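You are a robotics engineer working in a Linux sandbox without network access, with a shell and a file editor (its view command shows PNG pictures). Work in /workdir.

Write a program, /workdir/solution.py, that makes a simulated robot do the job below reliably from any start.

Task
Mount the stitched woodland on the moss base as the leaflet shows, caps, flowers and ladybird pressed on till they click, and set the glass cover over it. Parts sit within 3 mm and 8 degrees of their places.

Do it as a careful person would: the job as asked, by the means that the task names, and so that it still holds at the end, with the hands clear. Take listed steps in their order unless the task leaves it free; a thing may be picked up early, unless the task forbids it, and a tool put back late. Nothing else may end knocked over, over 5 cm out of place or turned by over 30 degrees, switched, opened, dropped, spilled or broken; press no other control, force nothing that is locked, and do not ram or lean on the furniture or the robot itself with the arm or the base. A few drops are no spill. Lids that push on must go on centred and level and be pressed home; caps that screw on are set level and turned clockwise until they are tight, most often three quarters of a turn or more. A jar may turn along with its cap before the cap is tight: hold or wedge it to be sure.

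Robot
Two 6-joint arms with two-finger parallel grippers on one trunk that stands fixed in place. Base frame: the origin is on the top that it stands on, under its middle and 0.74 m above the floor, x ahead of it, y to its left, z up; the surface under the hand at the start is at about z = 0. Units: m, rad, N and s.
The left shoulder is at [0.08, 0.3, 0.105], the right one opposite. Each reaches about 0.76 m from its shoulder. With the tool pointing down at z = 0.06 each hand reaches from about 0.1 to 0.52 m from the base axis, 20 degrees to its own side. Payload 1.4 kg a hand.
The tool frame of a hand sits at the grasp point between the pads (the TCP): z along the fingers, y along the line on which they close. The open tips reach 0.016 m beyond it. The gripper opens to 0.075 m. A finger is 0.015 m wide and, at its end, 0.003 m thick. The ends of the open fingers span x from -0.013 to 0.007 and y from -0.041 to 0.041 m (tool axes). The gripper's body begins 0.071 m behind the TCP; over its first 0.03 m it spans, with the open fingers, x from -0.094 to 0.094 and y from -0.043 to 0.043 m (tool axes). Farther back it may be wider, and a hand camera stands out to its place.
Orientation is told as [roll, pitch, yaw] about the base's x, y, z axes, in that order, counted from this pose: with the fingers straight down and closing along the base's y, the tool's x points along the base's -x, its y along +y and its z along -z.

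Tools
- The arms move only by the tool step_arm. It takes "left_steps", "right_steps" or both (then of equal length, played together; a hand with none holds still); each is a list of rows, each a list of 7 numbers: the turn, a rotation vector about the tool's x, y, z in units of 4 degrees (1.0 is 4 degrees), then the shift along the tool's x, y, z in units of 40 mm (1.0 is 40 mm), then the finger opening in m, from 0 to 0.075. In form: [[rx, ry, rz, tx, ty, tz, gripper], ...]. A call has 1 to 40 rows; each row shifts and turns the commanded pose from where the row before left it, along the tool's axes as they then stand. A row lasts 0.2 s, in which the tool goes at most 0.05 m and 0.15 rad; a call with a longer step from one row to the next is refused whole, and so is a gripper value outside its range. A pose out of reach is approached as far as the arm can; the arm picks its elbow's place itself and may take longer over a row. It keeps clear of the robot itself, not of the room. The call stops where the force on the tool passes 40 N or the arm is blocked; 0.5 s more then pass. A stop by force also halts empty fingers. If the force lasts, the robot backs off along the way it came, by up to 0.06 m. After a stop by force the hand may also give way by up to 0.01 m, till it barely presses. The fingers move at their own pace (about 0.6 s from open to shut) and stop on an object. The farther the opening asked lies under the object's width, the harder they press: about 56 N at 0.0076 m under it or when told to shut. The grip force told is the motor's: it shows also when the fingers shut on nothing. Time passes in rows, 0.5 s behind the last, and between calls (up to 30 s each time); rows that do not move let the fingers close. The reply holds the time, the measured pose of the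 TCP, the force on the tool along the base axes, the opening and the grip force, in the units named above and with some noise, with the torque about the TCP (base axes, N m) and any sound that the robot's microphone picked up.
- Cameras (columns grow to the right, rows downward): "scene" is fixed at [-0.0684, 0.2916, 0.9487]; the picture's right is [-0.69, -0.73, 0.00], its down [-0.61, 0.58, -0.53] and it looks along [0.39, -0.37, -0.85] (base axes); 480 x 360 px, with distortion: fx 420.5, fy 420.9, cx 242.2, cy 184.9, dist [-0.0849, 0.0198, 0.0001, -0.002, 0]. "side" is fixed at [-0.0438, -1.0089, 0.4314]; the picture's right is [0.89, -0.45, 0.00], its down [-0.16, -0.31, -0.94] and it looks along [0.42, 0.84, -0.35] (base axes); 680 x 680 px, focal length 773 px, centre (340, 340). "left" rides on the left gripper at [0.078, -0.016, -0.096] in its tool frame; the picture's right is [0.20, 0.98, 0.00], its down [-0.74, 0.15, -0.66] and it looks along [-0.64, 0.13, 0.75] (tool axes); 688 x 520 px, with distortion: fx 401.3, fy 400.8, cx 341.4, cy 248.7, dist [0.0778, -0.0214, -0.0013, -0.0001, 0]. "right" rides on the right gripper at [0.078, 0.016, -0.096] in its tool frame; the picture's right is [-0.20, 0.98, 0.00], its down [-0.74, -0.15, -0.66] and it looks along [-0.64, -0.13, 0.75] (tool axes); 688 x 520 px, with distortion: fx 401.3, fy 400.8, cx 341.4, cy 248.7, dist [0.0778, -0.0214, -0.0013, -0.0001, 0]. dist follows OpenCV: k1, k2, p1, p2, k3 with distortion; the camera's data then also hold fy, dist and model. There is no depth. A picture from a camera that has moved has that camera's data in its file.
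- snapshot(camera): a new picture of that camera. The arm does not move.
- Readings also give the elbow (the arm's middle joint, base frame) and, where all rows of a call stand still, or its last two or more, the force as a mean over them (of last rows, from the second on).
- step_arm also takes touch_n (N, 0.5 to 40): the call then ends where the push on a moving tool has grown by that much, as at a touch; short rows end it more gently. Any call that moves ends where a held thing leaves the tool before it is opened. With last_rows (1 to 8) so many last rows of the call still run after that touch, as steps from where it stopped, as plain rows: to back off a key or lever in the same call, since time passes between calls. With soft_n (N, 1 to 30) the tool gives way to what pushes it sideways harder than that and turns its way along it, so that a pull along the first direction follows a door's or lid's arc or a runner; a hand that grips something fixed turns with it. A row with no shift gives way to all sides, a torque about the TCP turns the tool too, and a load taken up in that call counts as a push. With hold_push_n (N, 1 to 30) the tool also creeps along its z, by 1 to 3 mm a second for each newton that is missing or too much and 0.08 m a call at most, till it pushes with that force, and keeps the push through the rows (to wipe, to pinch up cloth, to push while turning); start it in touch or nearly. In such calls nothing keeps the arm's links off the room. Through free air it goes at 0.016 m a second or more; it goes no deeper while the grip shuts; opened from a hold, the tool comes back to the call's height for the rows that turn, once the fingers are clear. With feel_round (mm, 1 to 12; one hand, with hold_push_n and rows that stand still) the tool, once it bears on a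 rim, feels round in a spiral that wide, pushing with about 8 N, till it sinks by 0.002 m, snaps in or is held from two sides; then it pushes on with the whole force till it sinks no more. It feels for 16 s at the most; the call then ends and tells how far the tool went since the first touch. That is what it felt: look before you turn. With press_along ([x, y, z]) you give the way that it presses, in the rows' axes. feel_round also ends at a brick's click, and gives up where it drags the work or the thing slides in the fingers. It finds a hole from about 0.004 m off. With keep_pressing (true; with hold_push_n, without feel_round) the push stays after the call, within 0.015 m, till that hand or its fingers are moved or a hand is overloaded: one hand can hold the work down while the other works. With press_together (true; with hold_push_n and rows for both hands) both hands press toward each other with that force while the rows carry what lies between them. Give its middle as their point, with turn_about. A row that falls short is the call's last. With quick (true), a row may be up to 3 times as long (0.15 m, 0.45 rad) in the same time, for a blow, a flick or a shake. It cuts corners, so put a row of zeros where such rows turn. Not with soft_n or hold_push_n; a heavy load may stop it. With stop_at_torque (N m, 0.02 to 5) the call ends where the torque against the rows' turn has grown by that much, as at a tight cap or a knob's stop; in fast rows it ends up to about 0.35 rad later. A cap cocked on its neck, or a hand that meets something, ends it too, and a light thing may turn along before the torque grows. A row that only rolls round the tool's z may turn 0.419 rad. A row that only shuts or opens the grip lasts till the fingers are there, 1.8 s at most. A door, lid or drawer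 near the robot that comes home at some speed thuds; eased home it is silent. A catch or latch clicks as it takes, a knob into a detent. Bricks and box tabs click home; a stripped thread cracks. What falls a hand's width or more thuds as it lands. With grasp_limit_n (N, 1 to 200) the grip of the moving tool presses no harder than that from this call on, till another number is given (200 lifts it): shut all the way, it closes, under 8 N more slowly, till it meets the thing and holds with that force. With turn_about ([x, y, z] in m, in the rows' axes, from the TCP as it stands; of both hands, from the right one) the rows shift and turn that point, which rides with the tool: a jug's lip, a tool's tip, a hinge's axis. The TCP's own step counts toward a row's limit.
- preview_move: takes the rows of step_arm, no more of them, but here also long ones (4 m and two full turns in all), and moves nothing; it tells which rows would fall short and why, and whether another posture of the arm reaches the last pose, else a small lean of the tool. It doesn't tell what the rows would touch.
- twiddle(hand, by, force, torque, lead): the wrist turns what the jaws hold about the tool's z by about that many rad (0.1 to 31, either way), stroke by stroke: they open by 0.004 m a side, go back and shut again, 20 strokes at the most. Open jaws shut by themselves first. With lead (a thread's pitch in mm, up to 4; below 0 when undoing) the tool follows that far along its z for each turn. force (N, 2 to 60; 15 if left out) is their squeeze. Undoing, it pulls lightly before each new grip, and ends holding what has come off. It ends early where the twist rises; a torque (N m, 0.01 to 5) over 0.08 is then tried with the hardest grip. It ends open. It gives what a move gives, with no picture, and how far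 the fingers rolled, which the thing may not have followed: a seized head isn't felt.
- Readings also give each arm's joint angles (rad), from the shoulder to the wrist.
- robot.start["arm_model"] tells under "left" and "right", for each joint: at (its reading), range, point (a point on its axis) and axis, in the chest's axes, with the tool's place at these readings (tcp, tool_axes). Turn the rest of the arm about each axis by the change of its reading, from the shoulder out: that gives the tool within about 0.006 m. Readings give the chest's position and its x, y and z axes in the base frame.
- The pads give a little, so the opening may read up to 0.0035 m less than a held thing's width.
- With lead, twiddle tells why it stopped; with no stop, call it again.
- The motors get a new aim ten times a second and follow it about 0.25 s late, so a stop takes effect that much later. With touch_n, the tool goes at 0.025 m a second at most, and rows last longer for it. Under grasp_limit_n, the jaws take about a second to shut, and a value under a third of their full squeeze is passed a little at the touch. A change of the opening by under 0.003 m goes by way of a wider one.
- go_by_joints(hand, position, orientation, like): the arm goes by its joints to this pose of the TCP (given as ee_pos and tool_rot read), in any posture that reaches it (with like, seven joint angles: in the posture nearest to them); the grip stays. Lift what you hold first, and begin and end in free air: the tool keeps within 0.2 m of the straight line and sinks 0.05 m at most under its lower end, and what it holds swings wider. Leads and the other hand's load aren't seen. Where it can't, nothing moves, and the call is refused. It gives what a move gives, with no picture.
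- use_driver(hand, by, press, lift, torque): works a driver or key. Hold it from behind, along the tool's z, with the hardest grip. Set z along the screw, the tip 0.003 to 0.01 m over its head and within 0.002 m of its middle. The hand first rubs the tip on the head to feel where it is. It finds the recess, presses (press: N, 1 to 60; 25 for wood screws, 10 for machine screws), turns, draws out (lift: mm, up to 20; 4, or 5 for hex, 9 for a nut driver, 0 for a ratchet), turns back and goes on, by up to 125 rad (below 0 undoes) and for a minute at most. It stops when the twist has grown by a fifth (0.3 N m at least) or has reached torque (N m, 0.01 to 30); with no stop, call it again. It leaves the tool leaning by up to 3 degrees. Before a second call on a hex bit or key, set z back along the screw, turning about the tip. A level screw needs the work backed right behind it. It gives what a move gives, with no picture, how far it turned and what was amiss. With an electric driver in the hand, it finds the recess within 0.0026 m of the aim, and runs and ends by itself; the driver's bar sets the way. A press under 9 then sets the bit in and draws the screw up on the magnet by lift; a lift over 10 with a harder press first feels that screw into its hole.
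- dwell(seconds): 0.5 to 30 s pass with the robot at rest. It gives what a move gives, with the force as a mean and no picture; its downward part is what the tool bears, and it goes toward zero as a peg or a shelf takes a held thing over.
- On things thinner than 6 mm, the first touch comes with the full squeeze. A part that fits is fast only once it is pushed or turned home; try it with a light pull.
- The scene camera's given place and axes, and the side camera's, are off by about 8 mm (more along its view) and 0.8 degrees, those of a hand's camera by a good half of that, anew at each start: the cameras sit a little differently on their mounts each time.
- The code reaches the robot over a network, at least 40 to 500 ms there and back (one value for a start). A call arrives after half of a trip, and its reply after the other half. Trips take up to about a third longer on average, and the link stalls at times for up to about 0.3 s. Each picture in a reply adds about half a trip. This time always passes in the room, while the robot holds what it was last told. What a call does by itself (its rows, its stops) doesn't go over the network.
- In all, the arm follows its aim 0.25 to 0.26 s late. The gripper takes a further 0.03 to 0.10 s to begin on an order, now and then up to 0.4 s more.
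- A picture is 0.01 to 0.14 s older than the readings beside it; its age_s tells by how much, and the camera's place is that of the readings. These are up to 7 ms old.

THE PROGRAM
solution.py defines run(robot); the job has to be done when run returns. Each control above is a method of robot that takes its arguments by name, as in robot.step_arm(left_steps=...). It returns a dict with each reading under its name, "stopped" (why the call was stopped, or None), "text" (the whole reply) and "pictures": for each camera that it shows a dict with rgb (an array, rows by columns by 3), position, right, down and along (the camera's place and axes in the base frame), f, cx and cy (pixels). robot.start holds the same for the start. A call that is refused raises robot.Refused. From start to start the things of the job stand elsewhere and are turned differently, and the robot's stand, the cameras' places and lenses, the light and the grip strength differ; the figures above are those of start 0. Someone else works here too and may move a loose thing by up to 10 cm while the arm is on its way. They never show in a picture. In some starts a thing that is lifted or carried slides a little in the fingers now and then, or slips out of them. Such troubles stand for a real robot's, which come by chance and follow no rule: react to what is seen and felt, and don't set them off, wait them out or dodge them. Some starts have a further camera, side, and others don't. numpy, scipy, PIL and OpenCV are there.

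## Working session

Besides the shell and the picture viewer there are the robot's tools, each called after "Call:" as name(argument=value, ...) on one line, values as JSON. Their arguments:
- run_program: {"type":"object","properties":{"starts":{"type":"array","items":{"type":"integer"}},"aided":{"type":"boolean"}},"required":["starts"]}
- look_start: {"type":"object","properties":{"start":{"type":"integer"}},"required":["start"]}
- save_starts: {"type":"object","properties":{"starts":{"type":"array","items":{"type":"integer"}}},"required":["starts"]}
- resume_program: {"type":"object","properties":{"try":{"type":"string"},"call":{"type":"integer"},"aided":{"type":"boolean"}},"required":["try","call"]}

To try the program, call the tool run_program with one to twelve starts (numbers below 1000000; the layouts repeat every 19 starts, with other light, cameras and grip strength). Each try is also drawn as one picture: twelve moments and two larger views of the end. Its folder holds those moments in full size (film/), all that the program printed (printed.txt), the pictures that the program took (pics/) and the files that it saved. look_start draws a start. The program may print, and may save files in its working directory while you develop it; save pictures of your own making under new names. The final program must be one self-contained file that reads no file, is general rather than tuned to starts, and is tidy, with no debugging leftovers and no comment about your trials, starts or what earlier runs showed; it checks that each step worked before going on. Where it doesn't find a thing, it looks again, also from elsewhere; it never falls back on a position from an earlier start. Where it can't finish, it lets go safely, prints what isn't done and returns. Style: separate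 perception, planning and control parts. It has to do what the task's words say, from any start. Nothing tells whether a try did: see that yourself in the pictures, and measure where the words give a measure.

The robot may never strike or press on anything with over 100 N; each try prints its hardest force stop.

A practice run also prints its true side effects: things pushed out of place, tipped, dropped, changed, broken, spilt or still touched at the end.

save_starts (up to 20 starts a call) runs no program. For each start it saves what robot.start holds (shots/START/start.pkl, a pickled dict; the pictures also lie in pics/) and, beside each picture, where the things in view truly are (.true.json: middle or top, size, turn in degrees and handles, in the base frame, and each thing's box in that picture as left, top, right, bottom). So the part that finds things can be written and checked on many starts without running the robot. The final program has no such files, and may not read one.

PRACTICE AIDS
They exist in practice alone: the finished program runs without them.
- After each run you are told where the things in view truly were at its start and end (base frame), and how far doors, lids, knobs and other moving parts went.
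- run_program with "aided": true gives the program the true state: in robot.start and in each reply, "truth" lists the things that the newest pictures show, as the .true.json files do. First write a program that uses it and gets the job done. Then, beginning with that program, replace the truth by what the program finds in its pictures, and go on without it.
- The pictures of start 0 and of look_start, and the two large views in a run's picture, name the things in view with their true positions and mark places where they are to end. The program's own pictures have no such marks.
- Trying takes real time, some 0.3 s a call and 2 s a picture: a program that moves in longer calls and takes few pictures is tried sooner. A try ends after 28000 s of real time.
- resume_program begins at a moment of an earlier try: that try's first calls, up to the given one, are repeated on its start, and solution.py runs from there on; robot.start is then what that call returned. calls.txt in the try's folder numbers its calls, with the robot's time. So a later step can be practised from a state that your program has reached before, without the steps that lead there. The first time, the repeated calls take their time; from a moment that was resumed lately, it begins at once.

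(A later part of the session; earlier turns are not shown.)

```bash
cd /workdir && wc -l src/*.py && cat src/00_head.py src/10_geometry.py src/20_arm_model.py src/30_kit.py src/35_scene.py
```

```text
    21 src/00_head.py
   121 src/10_geometry.py
   193 src/20_arm_model.py
   261 src/30_kit.py
   165 src/35_scene.py
    78 src/38_segmenter.py
   118 src/40_views.py
   213 src/45_calibration.py
   265 src/50_parts.py
   170 src/52_surroundings.py
   200 src/60_paths.py
   371 src/62_grips.py
   260 src/70_arm.py
   200 src/75_watching.py
   287 src/80_skills.py
   149 src/90_job.py
  1446 src/99_weights.py
  4518 total
"""Mounts the stitched woodland on its moss base and sets the glass cover over it.

The file is in six parts: geometry, models of the robot and the kit, perception, planning,
control, and the job itself.  Lengths are in metres, angles in radians, poses are 4x4 matrices.
"""
import base64
import io
import itertools
import zlib
from contextlib import suppress
from dataclasses import dataclass, replace
from functools import cached_property, lru_cache

import cv2
import numpy as np
from numpy.lib.stride_tricks import sliding_window_view
from scipy.ndimage import distance_transform_edt
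from scipy.sparse.csgraph import dijkstra
from scipy.spatial import ConvexHull
from scipy.spatial.distance import cdist

# =============================================================================================
# Geometry
# =============================================================================================

MM = 1e-3
DEG = np.pi / 180
X, Y, Z = np.eye(3)
norm = np.linalg.norm


def unit(v):
    return v / np.maximum(norm(v, axis=-1, keepdims=True), 1e-12)


def wrap(angle):
    return (angle + np.pi) % (2 * np.pi) - np.pi


def shift(v):
    """Pure translation(s)."""
    v = np.asarray(v, float)
    pose = np.tile(np.eye(4), v.shape[:-1] + (1, 1))
    pose[..., :3, 3] = v
    return pose


def _axis_turn(i, j, angle):
    angle = np.asarray(angle, float)
    pose = np.tile(np.eye(4), angle.shape + (1, 1))
    pose[..., i, i] = pose[..., j, j] = np.cos(angle)
    pose[..., j, i] = np.sin(angle)
    pose[..., i, j] = -pose[..., j, i]
    return pose


def turn_x(angle):
    return _axis_turn(1, 2, angle)


def turn_y(angle):
    return _axis_turn(2, 0, angle)


def turn_z(angle):
    return _axis_turn(0, 1, angle)


def turn(vector):
    """Pure rotation from a rotation vector."""
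    pose = np.eye(4)
    pose[:3, :3] = cv2.Rodrigues(np.array(vector, float))[0]
    return pose


def turn_vector(pose):
    return cv2.Rodrigues(np.ascontiguousarray(pose[:3, :3]))[0].ravel()


def turn_onto(a, b):
    """The shortest rotation that takes direction a to direction b."""
    axis = np.cross(a, b)
    angle = np.arctan2(norm(axis), a @ b)
    if norm(axis) < 1e-9:
        axis = np.cross(a, X if abs(a[0]) < 0.9 else Y)
    return turn(unit(axis) * angle)


def angle_between(a, b):
    return np.arccos(np.clip(np.sum(unit(a) * unit(b), -1), -1, 1))


def inverse(pose):
    out = np.zeros_like(pose)
    out[..., :3, :3] = np.swapaxes(pose[..., :3, :3], -1, -2)
    out[..., :3, 3:] = -out[..., :3, :3] @ pose[..., :3, 3:]
    out[..., 3, 3] = 1
    return out


def apply(pose, points):
    """Transforms a point or an (n, 3) array of points by a pose or a batch of poses."""
    points = np.asarray(points)
    if points.ndim == 1:
        return pose[..., :3, :3] @ points + pose[..., :3, 3]
    return points @ np.swapaxes(pose[..., :3, :3], -1, -2) + pose[..., None, :3, 3]


def about(point, rotation):
    """A rotation whose axis passes through the point."""
    return shift(point) @ rotation @ shift(-np.asarray(point, float))


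def heading(pose):
    return np.arctan2(pose[..., 1, 0], pose[..., 0, 0])


def least_squares(residuals, start, rounds=8, step=1e-4):
    """Damped Gauss-Newton with numeric derivatives, for unknowns scaled to about one."""
    x = np.array(start, float)
    r = residuals(x)
    for _ in range(rounds):
        slope = np.stack([(residuals(x + d) - r) / step for d in np.eye(len(x)) * step], 1)
        move = -np.linalg.solve(slope.T @ slope + 1e-9 * np.eye(len(x)), slope.T @ r)
        for share in (1.0, 0.3, 0.1):
            trial = residuals(x + share * move)
            if trial @ trial < r @ r:
                break
        else:
            break
        gain = r @ r - trial @ trial
        x, r = x + share * move, trial
        if gain < 1e-3:
            break
    return x


def soften(residual, scale):
    """Reshapes residuals so that their squares follow a Cauchy loss, which discounts outliers."""
    return np.sign(residual) * scale * np.sqrt(np.log1p((residual / scale) ** 2))


# =============================================================================================
# Models: the arms
# =============================================================================================

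SIDES = {"left": 1, "right": -1}
UPPER_ARM, FOREARM, WRIST_LINK = 0.264, np.array([0.245, 0.0, 0.060]), 0.074
SHOULDER_OFFSET = 0.02
WRIST_TO_TOOL = turn_y(np.pi / 2) @ shift([0.044, 0.0, 0.1664])
TOOL_DOWN = turn_y(np.pi)
FULL_OPENING = 0.075
PADS = 0.010 * Z                     # where the fingers hold a part, in the tool's frame

# Joints, alike for both arms: swivel, shoulder, elbow, wrist pitch, wrist yaw, roll.
JOINT_LOW = np.array([-2.58, -1.535, 0.035, -1.535, -1.535, -2.059])
JOINT_HIGH = np.array([2.58, 2.059, 3.054, 1.535, 1.535, 2.059])

PARKED, ASIDE = np.array([[0.8, -0.3, 1.35, 1.3, 0, 0], [1.5, 0, 1.2, 1.3, 0, 0]])   # left arm

CAMERA_MOUNT = {1: shift([0.0783, -0.01625, -0.09625]) @ turn([-0.5993, -0.4881, 1.3047]),
                -1: shift([0.0783, 0.01625, -0.09625]) @ turn([-0.5150, -0.6328, 1.6903])}


def swivel_point(side):
    return np.array([0.06, 0.3 * side, 0.105])


def mirrored(side, q):
    """A posture of the left arm, as the arm of the given side takes it."""
    return q * [side, 1, 1, 1, side, side]


def link_frames(side, q):
    """Frames of upper arm, forearm, wrist link and tool for joint angles q (may be a batch)."""
    q = np.moveaxis(np.asarray(q, float), -1, 0)
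    upper = shift(swivel_point(side)) @ turn_z(q[0]) @ shift(X * SHOULDER_OFFSET) @ turn_y(q[1])
    fore = upper @ shift(Z * UPPER_ARM) @ turn_y(q[2] - np.pi / 2)
    wrist = fore @ shift(FOREARM) @ turn_y(q[3])
    tool = wrist @ shift(X * WRIST_LINK) @ turn_z(q[4]) @ turn_x(q[5]) @ WRIST_TO_TOOL
    return upper, fore, wrist, tool


def forward(side, q):
    return link_frames(side, q)[3]


def backward(side, tool):
    """Elbow-up joint angles for tool pose(s); NaN where the arm is too short."""
    flange = tool @ inverse(WRIST_TO_TOOL)
    w = flange[..., :3, 3] - swivel_point(side)
    swivel = np.arctan2(w[..., 1], w[..., 0])
    local = turn_z(-swivel) @ flange
    yaw = np.arcsin(np.clip(local[..., 1, 0], -1, 1))
    pitch = np.arctan2(-local[..., 2, 0], local[..., 0, 0])
    rest = turn_z(-yaw) @ turn_y(-pitch) @ local
    roll = np.arctan2(rest[..., 2, 1], rest[..., 1, 1])
    out = np.hypot(w[..., 0], w[..., 1]) - SHOULDER_OFFSET - WRIST_LINK * np.cos(pitch)
    up = w[..., 2] + WRIST_LINK * np.sin(pitch)
    fore = norm(FOREARM)
    cosine = (out ** 2 + up ** 2 - UPPER_ARM ** 2 - fore ** 2) / (2 * UPPER_ARM * fore)
    bend = np.arccos(np.where(abs(cosine) < 1, cosine, np.nan))
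    shoulder = np.arctan2(out, up) - np.arctan2(fore * np.sin(bend),
                                                UPPER_ARM + fore * np.cos(bend))
    elbow = bend + np.arctan2(FOREARM[2], FOREARM[0])
    return np.stack([swivel, shoulder, elbow, pitch - shoulder - elbow + np.pi / 2, yaw, roll], -1)


def gravity_torques(q):
    """Torque of the arm's own weight about each joint, in N m."""
    upper, fore, wrist, tool = link_frames(1, q)
    centre = apply(wrist, X * WRIST_LINK)
    weights = [(13.7, apply(upper, Z * UPPER_ARM / 2)), (9.8, apply(fore, FOREARM / 2)),
               (4.6, apply(wrist, [0.0555, 0, 0.05])), (10.8, apply(tool, [-0.0376, 0, -0.1187]))]
    hinges = [(frame[..., :3, 3], frame[..., :3, 1]) for frame in (upper, fore, wrist)]
    hinges.append((centre, wrist[..., :3, 2]))
    torques = np.zeros(np.shape(q))
    for j, (point, axis) in enumerate(hinges):
        moment = sum(weight * (place - point) for weight, place in weights[j:])
        torques[..., j + 1] = axis[..., 1] * moment[..., 0] - axis[..., 0] * moment[..., 1]
    return torques


class Kinematics:
    """Where a hand and its camera truly are, given the motors' angles.

    The errors are joint offsets, sag under gravity, a shift and lean of the whole arm, and the
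    camera's seat on its mount.  They are given in units of their expected spread.
    """

    USUAL = MM * np.r_[[0] * 6,  1.1, 2, 6, 13,  0, 0, -4,  0, -17.5,  0, 0, -1,  0, 0, 0]
    SPREAD = MM * np.r_[15, 10, 40, 35, 30, 45,  0.6, 4, 5, 5,  3, 3, 2,  3, 4,  4, 3, 4,  4, 4, 4]

    def __init__(self, side, errors=None):
        self.side = side
        self.errors = np.zeros(len(self.SPREAD)) if errors is None else errors
        e = self.USUAL + self.errors * self.SPREAD
        self.offsets = e[:6]
        self.sag = np.r_[0, e[6:10], 0]
        self.stand = shift(e[10:13]) @ about(swivel_point(side), turn([e[13], e[14], 0]))
        self.mount = shift(e[15:18]) @ CAMERA_MOUNT[side] @ turn(e[18:21])

    def frames(self, q, torques=None):
        torques = gravity_torques(q) if torques is None else torques
        angles = q + self.offsets + self.sag * torques
        return [self.stand @ frame for frame in link_frames(self.side, angles)]

    def tool(self, q, torques=None):
        return self.frames(q, torques)[3]

    def motors(self, tool):
        """Motor angles that bring the tool to the pose(s); NaN where it is out of reach."""
        angles = backward(self.side, inverse(self.stand) @ tool) - self.offsets
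        q = angles - self.sag * gravity_torques(angles)
        return angles - self.sag * gravity_torques(q)

    def jacobian(self, q, point):
        """How a point given in the tool's frame moves with each joint."""
        places = apply(self.tool(q + np.eye(7, 6) * 1e-5), point)
        return (places[:6] - places[6]).T / 1e-5


def joint_room(q):
    """How far the joints are from their ends and from singular postures; negative if beyond."""
    wrist = apply(link_frames(1, q)[2], X * WRIST_LINK) - swivel_point(1)
    outward = wrist[..., 0] * np.cos(q[..., 0]) + wrist[..., 1] * np.sin(q[..., 0])
    room = np.minimum(q - JOINT_LOW, JOINT_HIGH - q).min(-1)
    return np.nan_to_num(np.minimum(room, np.minimum(q[..., 2] - 0.5, 4 * outward - 0.2)), nan=-1.0)


# The robot's bulk, as balls (x, y, z, radius).  A finger's y counts from its gripping face.
FINGER_BALLS = MM * np.array([
    [5, 1.6, 14.5, 1.7], [-2, 1.6, 14.5, 1.7], [4, 2.5, 7, 2.7], [-2, 2.5, 7, 2.7],
    [-8, 2.5, 7, 2.7], [3, 3.5, -2, 3.7], [-6, 3.5, -2, 3.7], [-15, 3.5, -2, 3.7],
    [2, 4.5, -13, 5], [-11, 4.5, -13, 5], [-24, 4.5, -13, 5], [0, 7, -26, 7.5], [-16, 7, -26, 7.5],
    [-33, 7, -26, 7.5], [-3, 11, -42, 11], [-24, 11, -42, 11], [-46, 11, -42, 11],
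    [-4, 15, -60, 15], [-32, 15, -60, 15], [-60, 15, -54, 15], [-86, 15, -60, 15]])
PALM_BALLS = MM * np.array(
    [[x, y, -78, 18] for x in (-8, -44, -82) for y in (-33, -11, 11, 33)]
    + [[-44, 0, z, 35] for z in (-105, -135, -166, -195)]
    + [[x, 0, -119, 13] for x in (0, 20, 40, 60)])
LINK_BALLS = (np.array([[0, 0, z, 0.05] for z in np.linspace(0.12, UPPER_ARM, 4)]),
              np.array([[x, 0, FOREARM[2], 0.046] for x in np.linspace(0.03, FOREARM[0], 6)]),
              np.array([[0.03, 0, 0.035, 0.04], [0.065, 0, 0.075, 0.048], [0.07, 0, 0.1, 0.04]]))


def finger_corners(opening):
    return np.array([[x, side * (opening / 2 + y), 16 * MM]
                     for x in (-3.5 * MM, 6.5 * MM) for y in (0, 3 * MM) for side in (1, -1)])


def hand_balls(side, opening):
    finger = FINGER_BALLS + [0, opening / 2, 0, 0]
    camera = [0.086, -0.016 * side, -0.107, 0.024]
    return np.vstack([finger, finger * [1, -1, 1, 1], PALM_BALLS, camera])


def placed(pose, balls):
    """Balls moved by a pose or by a batch of poses."""
    centres = apply(pose, balls[:, :3])
    return np.concatenate([centres, np.broadcast_to(balls[:, 3:], centres.shape[:-1] + (1,))], -1)


def ball_gaps(balls, others):
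    """For each of the balls, its gap to the nearest of the others."""
    squares = (np.sum(balls[..., :3] ** 2, -1)[..., None] + np.sum(others[:, :3] ** 2, -1)
               - 2 * balls[..., :3] @ others[:, :3].T)
    return (np.sqrt(np.maximum(squares, 0)) - others[:, 3]).min(-1) - balls[..., 3]


def prism_distance(outside, above):
    """Distance to an upright solid, from how far points are outside its outline and over it."""
    return np.where((outside > 0) & (above > 0), np.hypot(outside, above),
                    np.maximum(outside, above))


def stand_distance(points):
    """How far points are from the zone round its own stand that the robot keeps out of."""
    x, y, z = np.moveaxis(points, -1, 0)
    feet = prism_distance(np.hypot(x - 0.06, abs(y) - 0.3) - 0.05, z - 0.10)
    mast = np.hypot(x + 0.32 * np.maximum(z - 0.06, 0), y) - np.where(z < 0.08, 0.045, 0.035)
    plates = prism_distance(prism_distance(abs(x - 0.06) - 0.042, abs(abs(y) - 0.3) - 0.106),
                            z - 0.026)
    return np.minimum(feet, np.minimum(plates, mast) - 0.01)


def self_gap(side, q):
    """The gap between a hand and its own upper arm."""
    upper, _, _, tool = link_frames(side, q)
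    balls = hand_balls(side, FULL_OPENING / 2)
    x, y, z = np.moveaxis(apply(inverse(upper) @ tool, balls[:, :3]), -1, 0)
    distance = np.sqrt(x ** 2 + y ** 2 + (z - np.clip(z, 0, UPPER_ARM)) ** 2)
    return (distance - 0.05 - balls[:, 3]).min(-1)


# =============================================================================================
# Models: the kit
# =============================================================================================

# The base's frame lies on the moss, x to the right and y to the back as seen from its name plate.
BASE_HEIGHT, PLINTH_HEIGHT, HOLDER_HEIGHT = 0.034, 0.018, 0.018
BASE_RADIUS, MOSS_RADIUS, COVER_RADIUS = 0.106, 0.089, 0.090
SOCKETS = MM * np.array([[-47.9, 7.8, 0], [-53.4, -41.9, 0], [2.5, 32.1, 0], [-20.8, -20.7, 0],
                         [19.9, -19.3, 0], [61.4, -2.1, 0], [44.0, -52.9, 0], [-42.8, 51.5, 0],
                         [46.6, 44.5, 0], [-8.0, -59.3, 0]])
FIRST_SLOT = 7
HOLDER_SIZE = np.array([0.226, 0.270])
PEG_LENGTH = 12 * MM

MATERIALS = ("other", "table", "holder", "base", "robot", "knob", "brass", "wood", "stalk", "stem",
             "collar", "dark frond", "light frond", "nut", "husk", "shell", "snail", "red", "brown",
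             "yellow", "ladybird", "calyx", "white", "blue")
MATERIAL = {name: index for index, name in enumerate(MATERIALS)}
OTHER, TABLE, HOLDER, BASE, ROBOT = range(5)


def lathe(material, *profile):
    """A convex, round piece from (radius, z) pairs in mm."""
    angles = np.arange(24) * np.pi / 12
    return MATERIAL[material], MM * np.array([[r * np.cos(a), r * np.sin(a), z]
                                              for r, z in profile for a in angles])
< truncated lines 381-435 >
...he shape is clear."""
        return Z * (0.145 if self.kind == "cover" else 0.026 if self.has_peg else 0.018)

    @property
    def roughness(self):
        """How far the true outline strays from the modelled one."""
        return MM * {"fern": 3, "knob": 3, "flower": 2, "snail": 2}.get(self.kind, 1.3)

    @property
    def weight(self):
        """In N, as far as the arms feel it."""
        return 4.2 if self.kind == "cover" else 0.0

    @cached_property
    def without_foot(self):
        """What shows of the shape when its peg is in a socket or its rim is round the moss."""
        if self.kind == "cover":
            return Shape("knob", self.pieces[1:])
        return Shape(self.kind, self.pieces[self.has_peg:])

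    @cached_property
    def rests(self):
        """The ways in which the shape can rest on level ground, the upright one first."""
        tilts = {"fern": [0, 93], "snail": [0, 90, -90], "acorn": [0, 92], "stalk": [0, 93],
                 "stem": [0, 90], "cover": [0], "flower": [0, 66, 170]}.get(self.kind, [0, 90, 180])
        turns = turn_x(np.array(tilts) * DEG)
        return shift(-Z * apply(turns, self.corners)[..., 2:].min(1)) @ turns

    def spins(self, loose=False):
        """The turns about its own axis that leave the shape as it is.

        With loose, also those that closing fingers undo.
        """
        if self.is_round:
            return turn_z(np.arange(24) * np.pi / 12)
        slack = np.array([0, -7, 7, -14, 14] if loose else [0]) * DEG
        return turn_z(np.r_[slack, slack + np.pi] if self.kind == "fern" else slack)

    def nearest_alike(self, seat, pose):
        """Of the poses in which the shape looks as it does at the seat, the nearest to the pose."""
        if self.is_round:
            upright = turn_onto(pose[:3, 2], seat[:3, 2]) @ pose
            return seat @ turn_z(heading(inverse(seat) @ upright))
        return max(seat @ self.spins(), key=lambda alike: alike[:3, 0] @ pose[:3, 0])

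    @cached_property
    def hulls(self):
        return [ConvexHull(corners) for _, corners in self.pieces]

    @cached_property
    def skin(self):
        """Points all over the surface."""
        faces = np.vstack([hull.points[hull.simplices] for hull in self.hulls])
        return np.linspace(faces, np.roll(faces, 1, 1), 12).reshape(-1, 3)

    def gaps(self, balls):
        """How far at least each ball, given in the shape's frame, is from the shape."""
        return np.min([(balls[:, :3] @ hull.equations[:, :3].T + hull.equations[:, 3]).max(1)
                       for hull in self.hulls], 0) - balls[:, 3]

    @cached_property
    def balls(self):
        """A few balls that together fill the shape and stand out from it only a little."""
        balls = []
        for (_, corners), hull in zip(self.pieces, self.hulls):
            pitch = max(1.5 * MM, (hull.volume / 900) ** (1 / 3))
            axes = [np.linspace(low, high, 2 * int((high - low) / pitch / 2) + 3)
                    for low, high in zip(corners.min(0), corners.max(0))]
            points = np.vstack([np.stack(np.meshgrid(*axes), -1).reshape(-1, 3), corners])
            depth = -(points @ hull.equations[:, :3].T + hull.equations[:, 3]).max(1)
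            points, radii = points[depth > -1e-6], depth[depth > -1e-6] + 0.6 * pitch
            covers = cdist(points, points) < radii[:, None] + 0.6 * pitch
            while covers.size:
                best = covers.sum(1).argmax()
                balls.append([*points[best], radii[best]])
                covers = covers[:, ~covers[best]]
        return np.array(balls)


ROUND_PEG = lathe("wood", (3, 0), (4, 1), (4, 12))
FLAT_PEG = block("wood", (6.2, 1.8, 0), (7, 2.5, 0.8), (7, 2.5, 12))


def stud(height):
    return lathe("wood", (3, height - 7), (3, height - 1), (2.1, height))


def stalk_shape(height):
    return Shape("stalk", [ROUND_PEG, lathe("stalk", (8.3, 12), (8.5, 14), (8.2, 17), (6.7, 25)),
                           lathe("stalk", (6.7, 25), (6.5, height - 7)), stud(height)])


def stem_shape(height):
    return Shape("stem", [ROUND_PEG, lathe("stem", (7, 12), (7, 15), (4.9, 18)),
                          lathe("stem", (4.9, 18), (4.9, height - 11)),
                          lathe("stem", (4.9, height - 11), (6.6, height - 8.7), (6.6, height - 7)),
                          stud(height)])


def fern_shape(frond, height):
    return Shape("fern", [
        FLAT_PEG,
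        block("collar", (8.2, 4.2, 12), (10, 4.4, 13.7), (8.4, 6, 13.7), (10, 4.4, 22.6),
              (8.4, 6, 22.6), (8.2, 4.2, 24.3)),
        block(frond, (2.5, 2, 24.3), (12, 0.5, 28.5), (8, 2.5, 31), (15, 0.5, 35),
              (2.5, 2.3, height - 6), (1, 1, height))])


def acorn_shape():
    return Shape("acorn", [ROUND_PEG, lathe("husk", (6.2, 12), (9.7, 17), (9.7, 24)),
                           lathe("nut", (8.4, 24), (8.4, 32), (6.3, 38.8), (1.2, 42))])


def snail_shape():
    return Shape("snail", [
        FLAT_PEG,
        slab("snail", (-20, 0.5, 14), (-14, 2, 12), (-13, 4.5, 14.7), (-10, 2, 18), (0, 4, 12),
             (0, 7, 15.3), (4, 3, 19), (14, 3, 12), (14, 5.6, 15.3), (15, 2.5, 18), (20, 1.5, 15.3)),
        slab("shell", (-11.7, 3.5, 26), (-10.8, 3.5, 30), (-8, 3.5, 33.7), (-3.5, 3.3, 35.8),
             (2, 3.3, 34.8), (5.8, 3.3, 31.3), (7.3, 3.3, 27.5), (-1, 3.3, 20), (-4.5, 3.5, 19),
             (-8.5, 3.5, 19.8), (-11, 3.5, 22.3), (-7, 6.7, 23), (-7, 6.7, 29), (0, 6.7, 31),
             (3, 6.7, 27))])


def cap_shape(colour, radius, height, *more):
    return Shape("cap", [dome(colour, radius, 8, height), *more])


def flower_shape(colour):
    return Shape("flower", [lathe("calyx", (8.7, 0), (12, 10.5)),
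                            lathe(colour, (12, 10.5), (14.3, 12.5), (11, 14.5), (3.5, 17))])


def ladybird_shape():
    return Shape("ladybird", [lathe("ladybird", (9, 0), (9, 7.5), (7.6, 10.3), (4.5, 12.6),
                                    (0, 13.3))])


def cover_shape():
    return Shape("cover", [dome("other", 95, 90, 148),
                           lathe("knob", (9, 156), (13.5, 160), (13.5, 177), (8, 181))])


@dataclass(eq=False)
class Part:
    name: str
    shape: Shape
    seat: object = None              # a socket's index, or the name of the part it is pressed on
    pose: np.ndarray = None
    mounted: bool = False
    clicked: bool = False
    mishaps: tuple = ()              # the poses of both tools at each time that it gave trouble

    @property
    def failures(self):
        return len(self.mishaps)

    @property
    def middle(self):
        return apply(self.pose, self.shape.middle)


def make_kit():
    """The parts in the order of the leaflet."""
    return [Part("inner acorn", acorn_shape(), 3), Part("outer acorn", acorn_shape(), 6),
            Part("snail", snail_shape(), 9),
            Part("short stalk", stalk_shape(45), 4), Part("medium stalk", stalk_shape(65), 0),
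            Part("tall stalk", stalk_shape(87), 2),
            Part("tall fern", fern_shape("dark frond", 99), 7),
            Part("short fern", fern_shape("light frond", 81), 8),
            Part("short stem", stem_shape(53), 1), Part("tall stem", stem_shape(79), 5),
            Part("yellow cap", cap_shape("yellow", 17, 17.5), "short stalk"),
            Part("white flower", flower_shape("white"), "short stem"),
            Part("brown cap", cap_shape("brown", 21, 20), "medium stalk"),
            Part("blue flower", flower_shape("blue"), "tall stem"),
            Part("red cap", cap_shape("red", 26, 23, lathe("brass", (2.2, 23), (2.2, 26.2), (1.4, 27))),
                 "tall stalk"),
            Part("ladybird", ladybird_shape(), "red cap"),
            Part("cover", cover_shape())]


# =============================================================================================
# Models: the scene as it is believed to be
# =============================================================================================

# The raster on which things that are not of the kit are mapped.
CLUTTER_CORNER, CLUTTER_PITCH, CLUTTER_CELLS = np.array([-0.2, -1.1, 0.0]), 0.01, (115, 220, 45)


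@dataclass(eq=False)
class Hand:
    """The state of one arm."""
    name: str
    kinematics: Kinematics
    q: np.ndarray = None
    opening: float = FULL_OPENING
    load: Part = None
    hold: np.ndarray = None          # the load's pose in the tool's frame
    grip: object = None              # the Grip in which it took the load
    certainty: float = 0.0           # how well the pictures agreed with the hold
    balance: np.ndarray = None       # the colour gains of its camera

    @property
    def side(self):
        return SIDES[self.name]

    @property
    def tool(self):
        return self.kinematics.tool(self.q)

    @property
    def bears_weight(self):
        return self.load is not None and self.load.shape.weight > 0

    def balls(self, q):
        """The bulk of hand, load and arm at the joint angles q (may be a batch)."""
        *links, tool = self.kinematics.frames(q)
        balls = [placed(tool, hand_balls(self.side, self.opening))]
        if self.load is not None:
            balls.append(placed(tool @ self.hold, self.load.shape.balls))
        return np.concatenate(balls + list(map(placed, links, LINK_BALLS)), -2)

    def own_gap(self, q, balls):
        """The gap to its own upper arm and to the stand, which the robot itself watches over."""
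        return np.minimum(self_gap(self.side, q),
                          (stand_distance(balls[..., :3]) - balls[..., 3]).min(-1))


class Scene:
    def __init__(self):
        self.hands = {name: Hand(name, Kinematics(side)) for name, side in SIDES.items()}
        self.parts = make_kit()
        self.base = None
        self.holder = None
        self.clutter = None
        self.sought = list(self.parts)

    def other(self, hand):
        return self.hands["left" if hand.name == "right" else "right"]

    def part(self, name):
        return next(part for part in self.parts if part.name == name)

    def bearer(self, part):
        """The part onto which this one is pressed, if any."""
        return self.part(part.seat) if isinstance(part.seat, str) else None

    def seat(self, part):
        """The pose in which the part is to end."""
        bearer = self.bearer(part)
        if bearer:
            return bearer.pose @ shift(Z * bearer.shape.pieces[-1][1][:, 2].min())
        if part.seat is None:
            return self.base @ shift(Z * (PLINTH_HEIGHT - BASE_HEIGHT))
        return self.base @ shift(SOCKETS[part.seat] - Z * PEG_LENGTH)

    def has_seat(self, part):
        """Whether what the part goes on is ready for it."""
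        return self.bearer(part) is None or self.bearer(part).mounted

    def is_seated(self, part):
        if part.pose is None or not self.has_seat(part):
            return False
        if part.shape.snaps_on:
            return part.clicked and norm((part.pose - self.seat(part))[:3, 3]) < 7 * MM
        seat = part.shape.nearest_alike(self.seat(part), part.pose)
        play = 2.5 * MM * (part.shape.kind == "cover")     # between its rim and the moss
        return (norm(apply(part.pose - seat, part.shape.middle)) < 3 * MM + play
                and norm(turn_vector(inverse(seat) @ part.pose)) < 8 * DEG)

    def is_engaged(self, part):
        """Whether the part is at least some way in its socket, on its stud or over the woodland."""
        if not self.has_seat(part):
            return False
        pose = inverse(self.seat(part)) @ part.pose
        if part.shape.kind == "cover":
            return norm(pose[:2, 3]) < 0.04 and pose[2, 3] < 0.12
        return (norm(pose[:2, 3]) < 4.5 * MM and pose[2, 2] > 0.94
                and -0.016 < pose[2, 3] < 0.75 * part.shape.entry)

    def move_base(self, pose):
        """Moves the base with all that is mounted on it."""
        for part in self.parts:
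            if part.mounted:
                part.pose = pose @ inverse(self.base) @ part.pose
        self.base = pose

    def exposed(self, shape, pose):
        """What shows of a shape at the pose: its foot may be sunk in the base or the holder."""
        return shape.without_foot if self.ground_distance(apply(pose, 5 * MM * Z)) < 0 else shape

    def loads(self):
        return [hand.load for hand in self.hands.values()]

    def resting(self):
        """The parts whose place is known and that no hand holds."""
        return [part for part in self.parts if part.pose is not None and part not in self.loads()]

    def is_taken(self, shape, pose):
        """Whether a shape at the pose would lie deep in a part whose place is known."""
        balls = placed(pose, shape.balls)
        return any(ball_gaps(balls, placed(part.pose, part.shape.balls)).min()
                   < (-0.03 if "cover" in (shape.kind, part.shape.kind) else -8 * MM)
                   for part in self.resting())

    def set_clutter(self, heights):
        levels = np.arange(CLUTTER_CELLS[2]) * CLUTTER_PITCH
        free = levels >= heights[..., None]
        self.clutter = ((distance_transform_edt(free) - 0.5) * CLUTTER_PITCH).astype(np.float32)

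    def outside_holder(self, points):
        local = abs(apply(inverse(self.holder), points)[..., :2]) - HOLDER_SIZE / 2
        return prism_distance(local[..., 0], local[..., 1])

    def table_room(self, points):
        """How far points on the table are from the base and the holder."""
        room = norm(points[..., :2] - self.base[:2, 3], axis=-1) - BASE_RADIUS
        return room if self.holder is None else np.minimum(room, self.outside_holder(points))

    def ground_distance(self, points):
        """How far points are from the table, the base and the holder."""
        gap = z = points[..., 2]
        if self.base is not None:
            radius = norm(points[..., :2] - self.base[:2, 3], axis=-1)
            gap = np.minimum(gap, prism_distance(radius - MOSS_RADIUS, z - BASE_HEIGHT))
            gap = np.minimum(gap, prism_distance(radius - BASE_RADIUS, z - PLINTH_HEIGHT))
        if self.holder is not None:
            gap = np.minimum(gap, prism_distance(self.outside_holder(points), z - HOLDER_HEIGHT))
        return gap

    def stranger_distance(self, points):
        """How far points are from the clutter and from where sought parts may be."""
        gap = self.clutter_distance(points)
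        unseen = [part.shape.height for part in self.sought if part.pose is None]
        if unseen:
            x, y, z = np.moveaxis(points, -1, 0)
            off_feet = np.hypot(x - 0.06, abs(y) - 0.3)
            gap = np.minimum(gap, z - np.minimum(max(unseen) + 0.01, off_feet + 0.03))
        return gap

    def clutter_distance(self, points):
        cells = np.rint((points - CLUTTER_CORNER) / CLUTTER_PITCH).astype(int)
        index = np.ravel_multi_index(np.moveaxis(cells, -1, 0), CLUTTER_CELLS, mode="clip")
        return self.clutter.ravel()[index]
```

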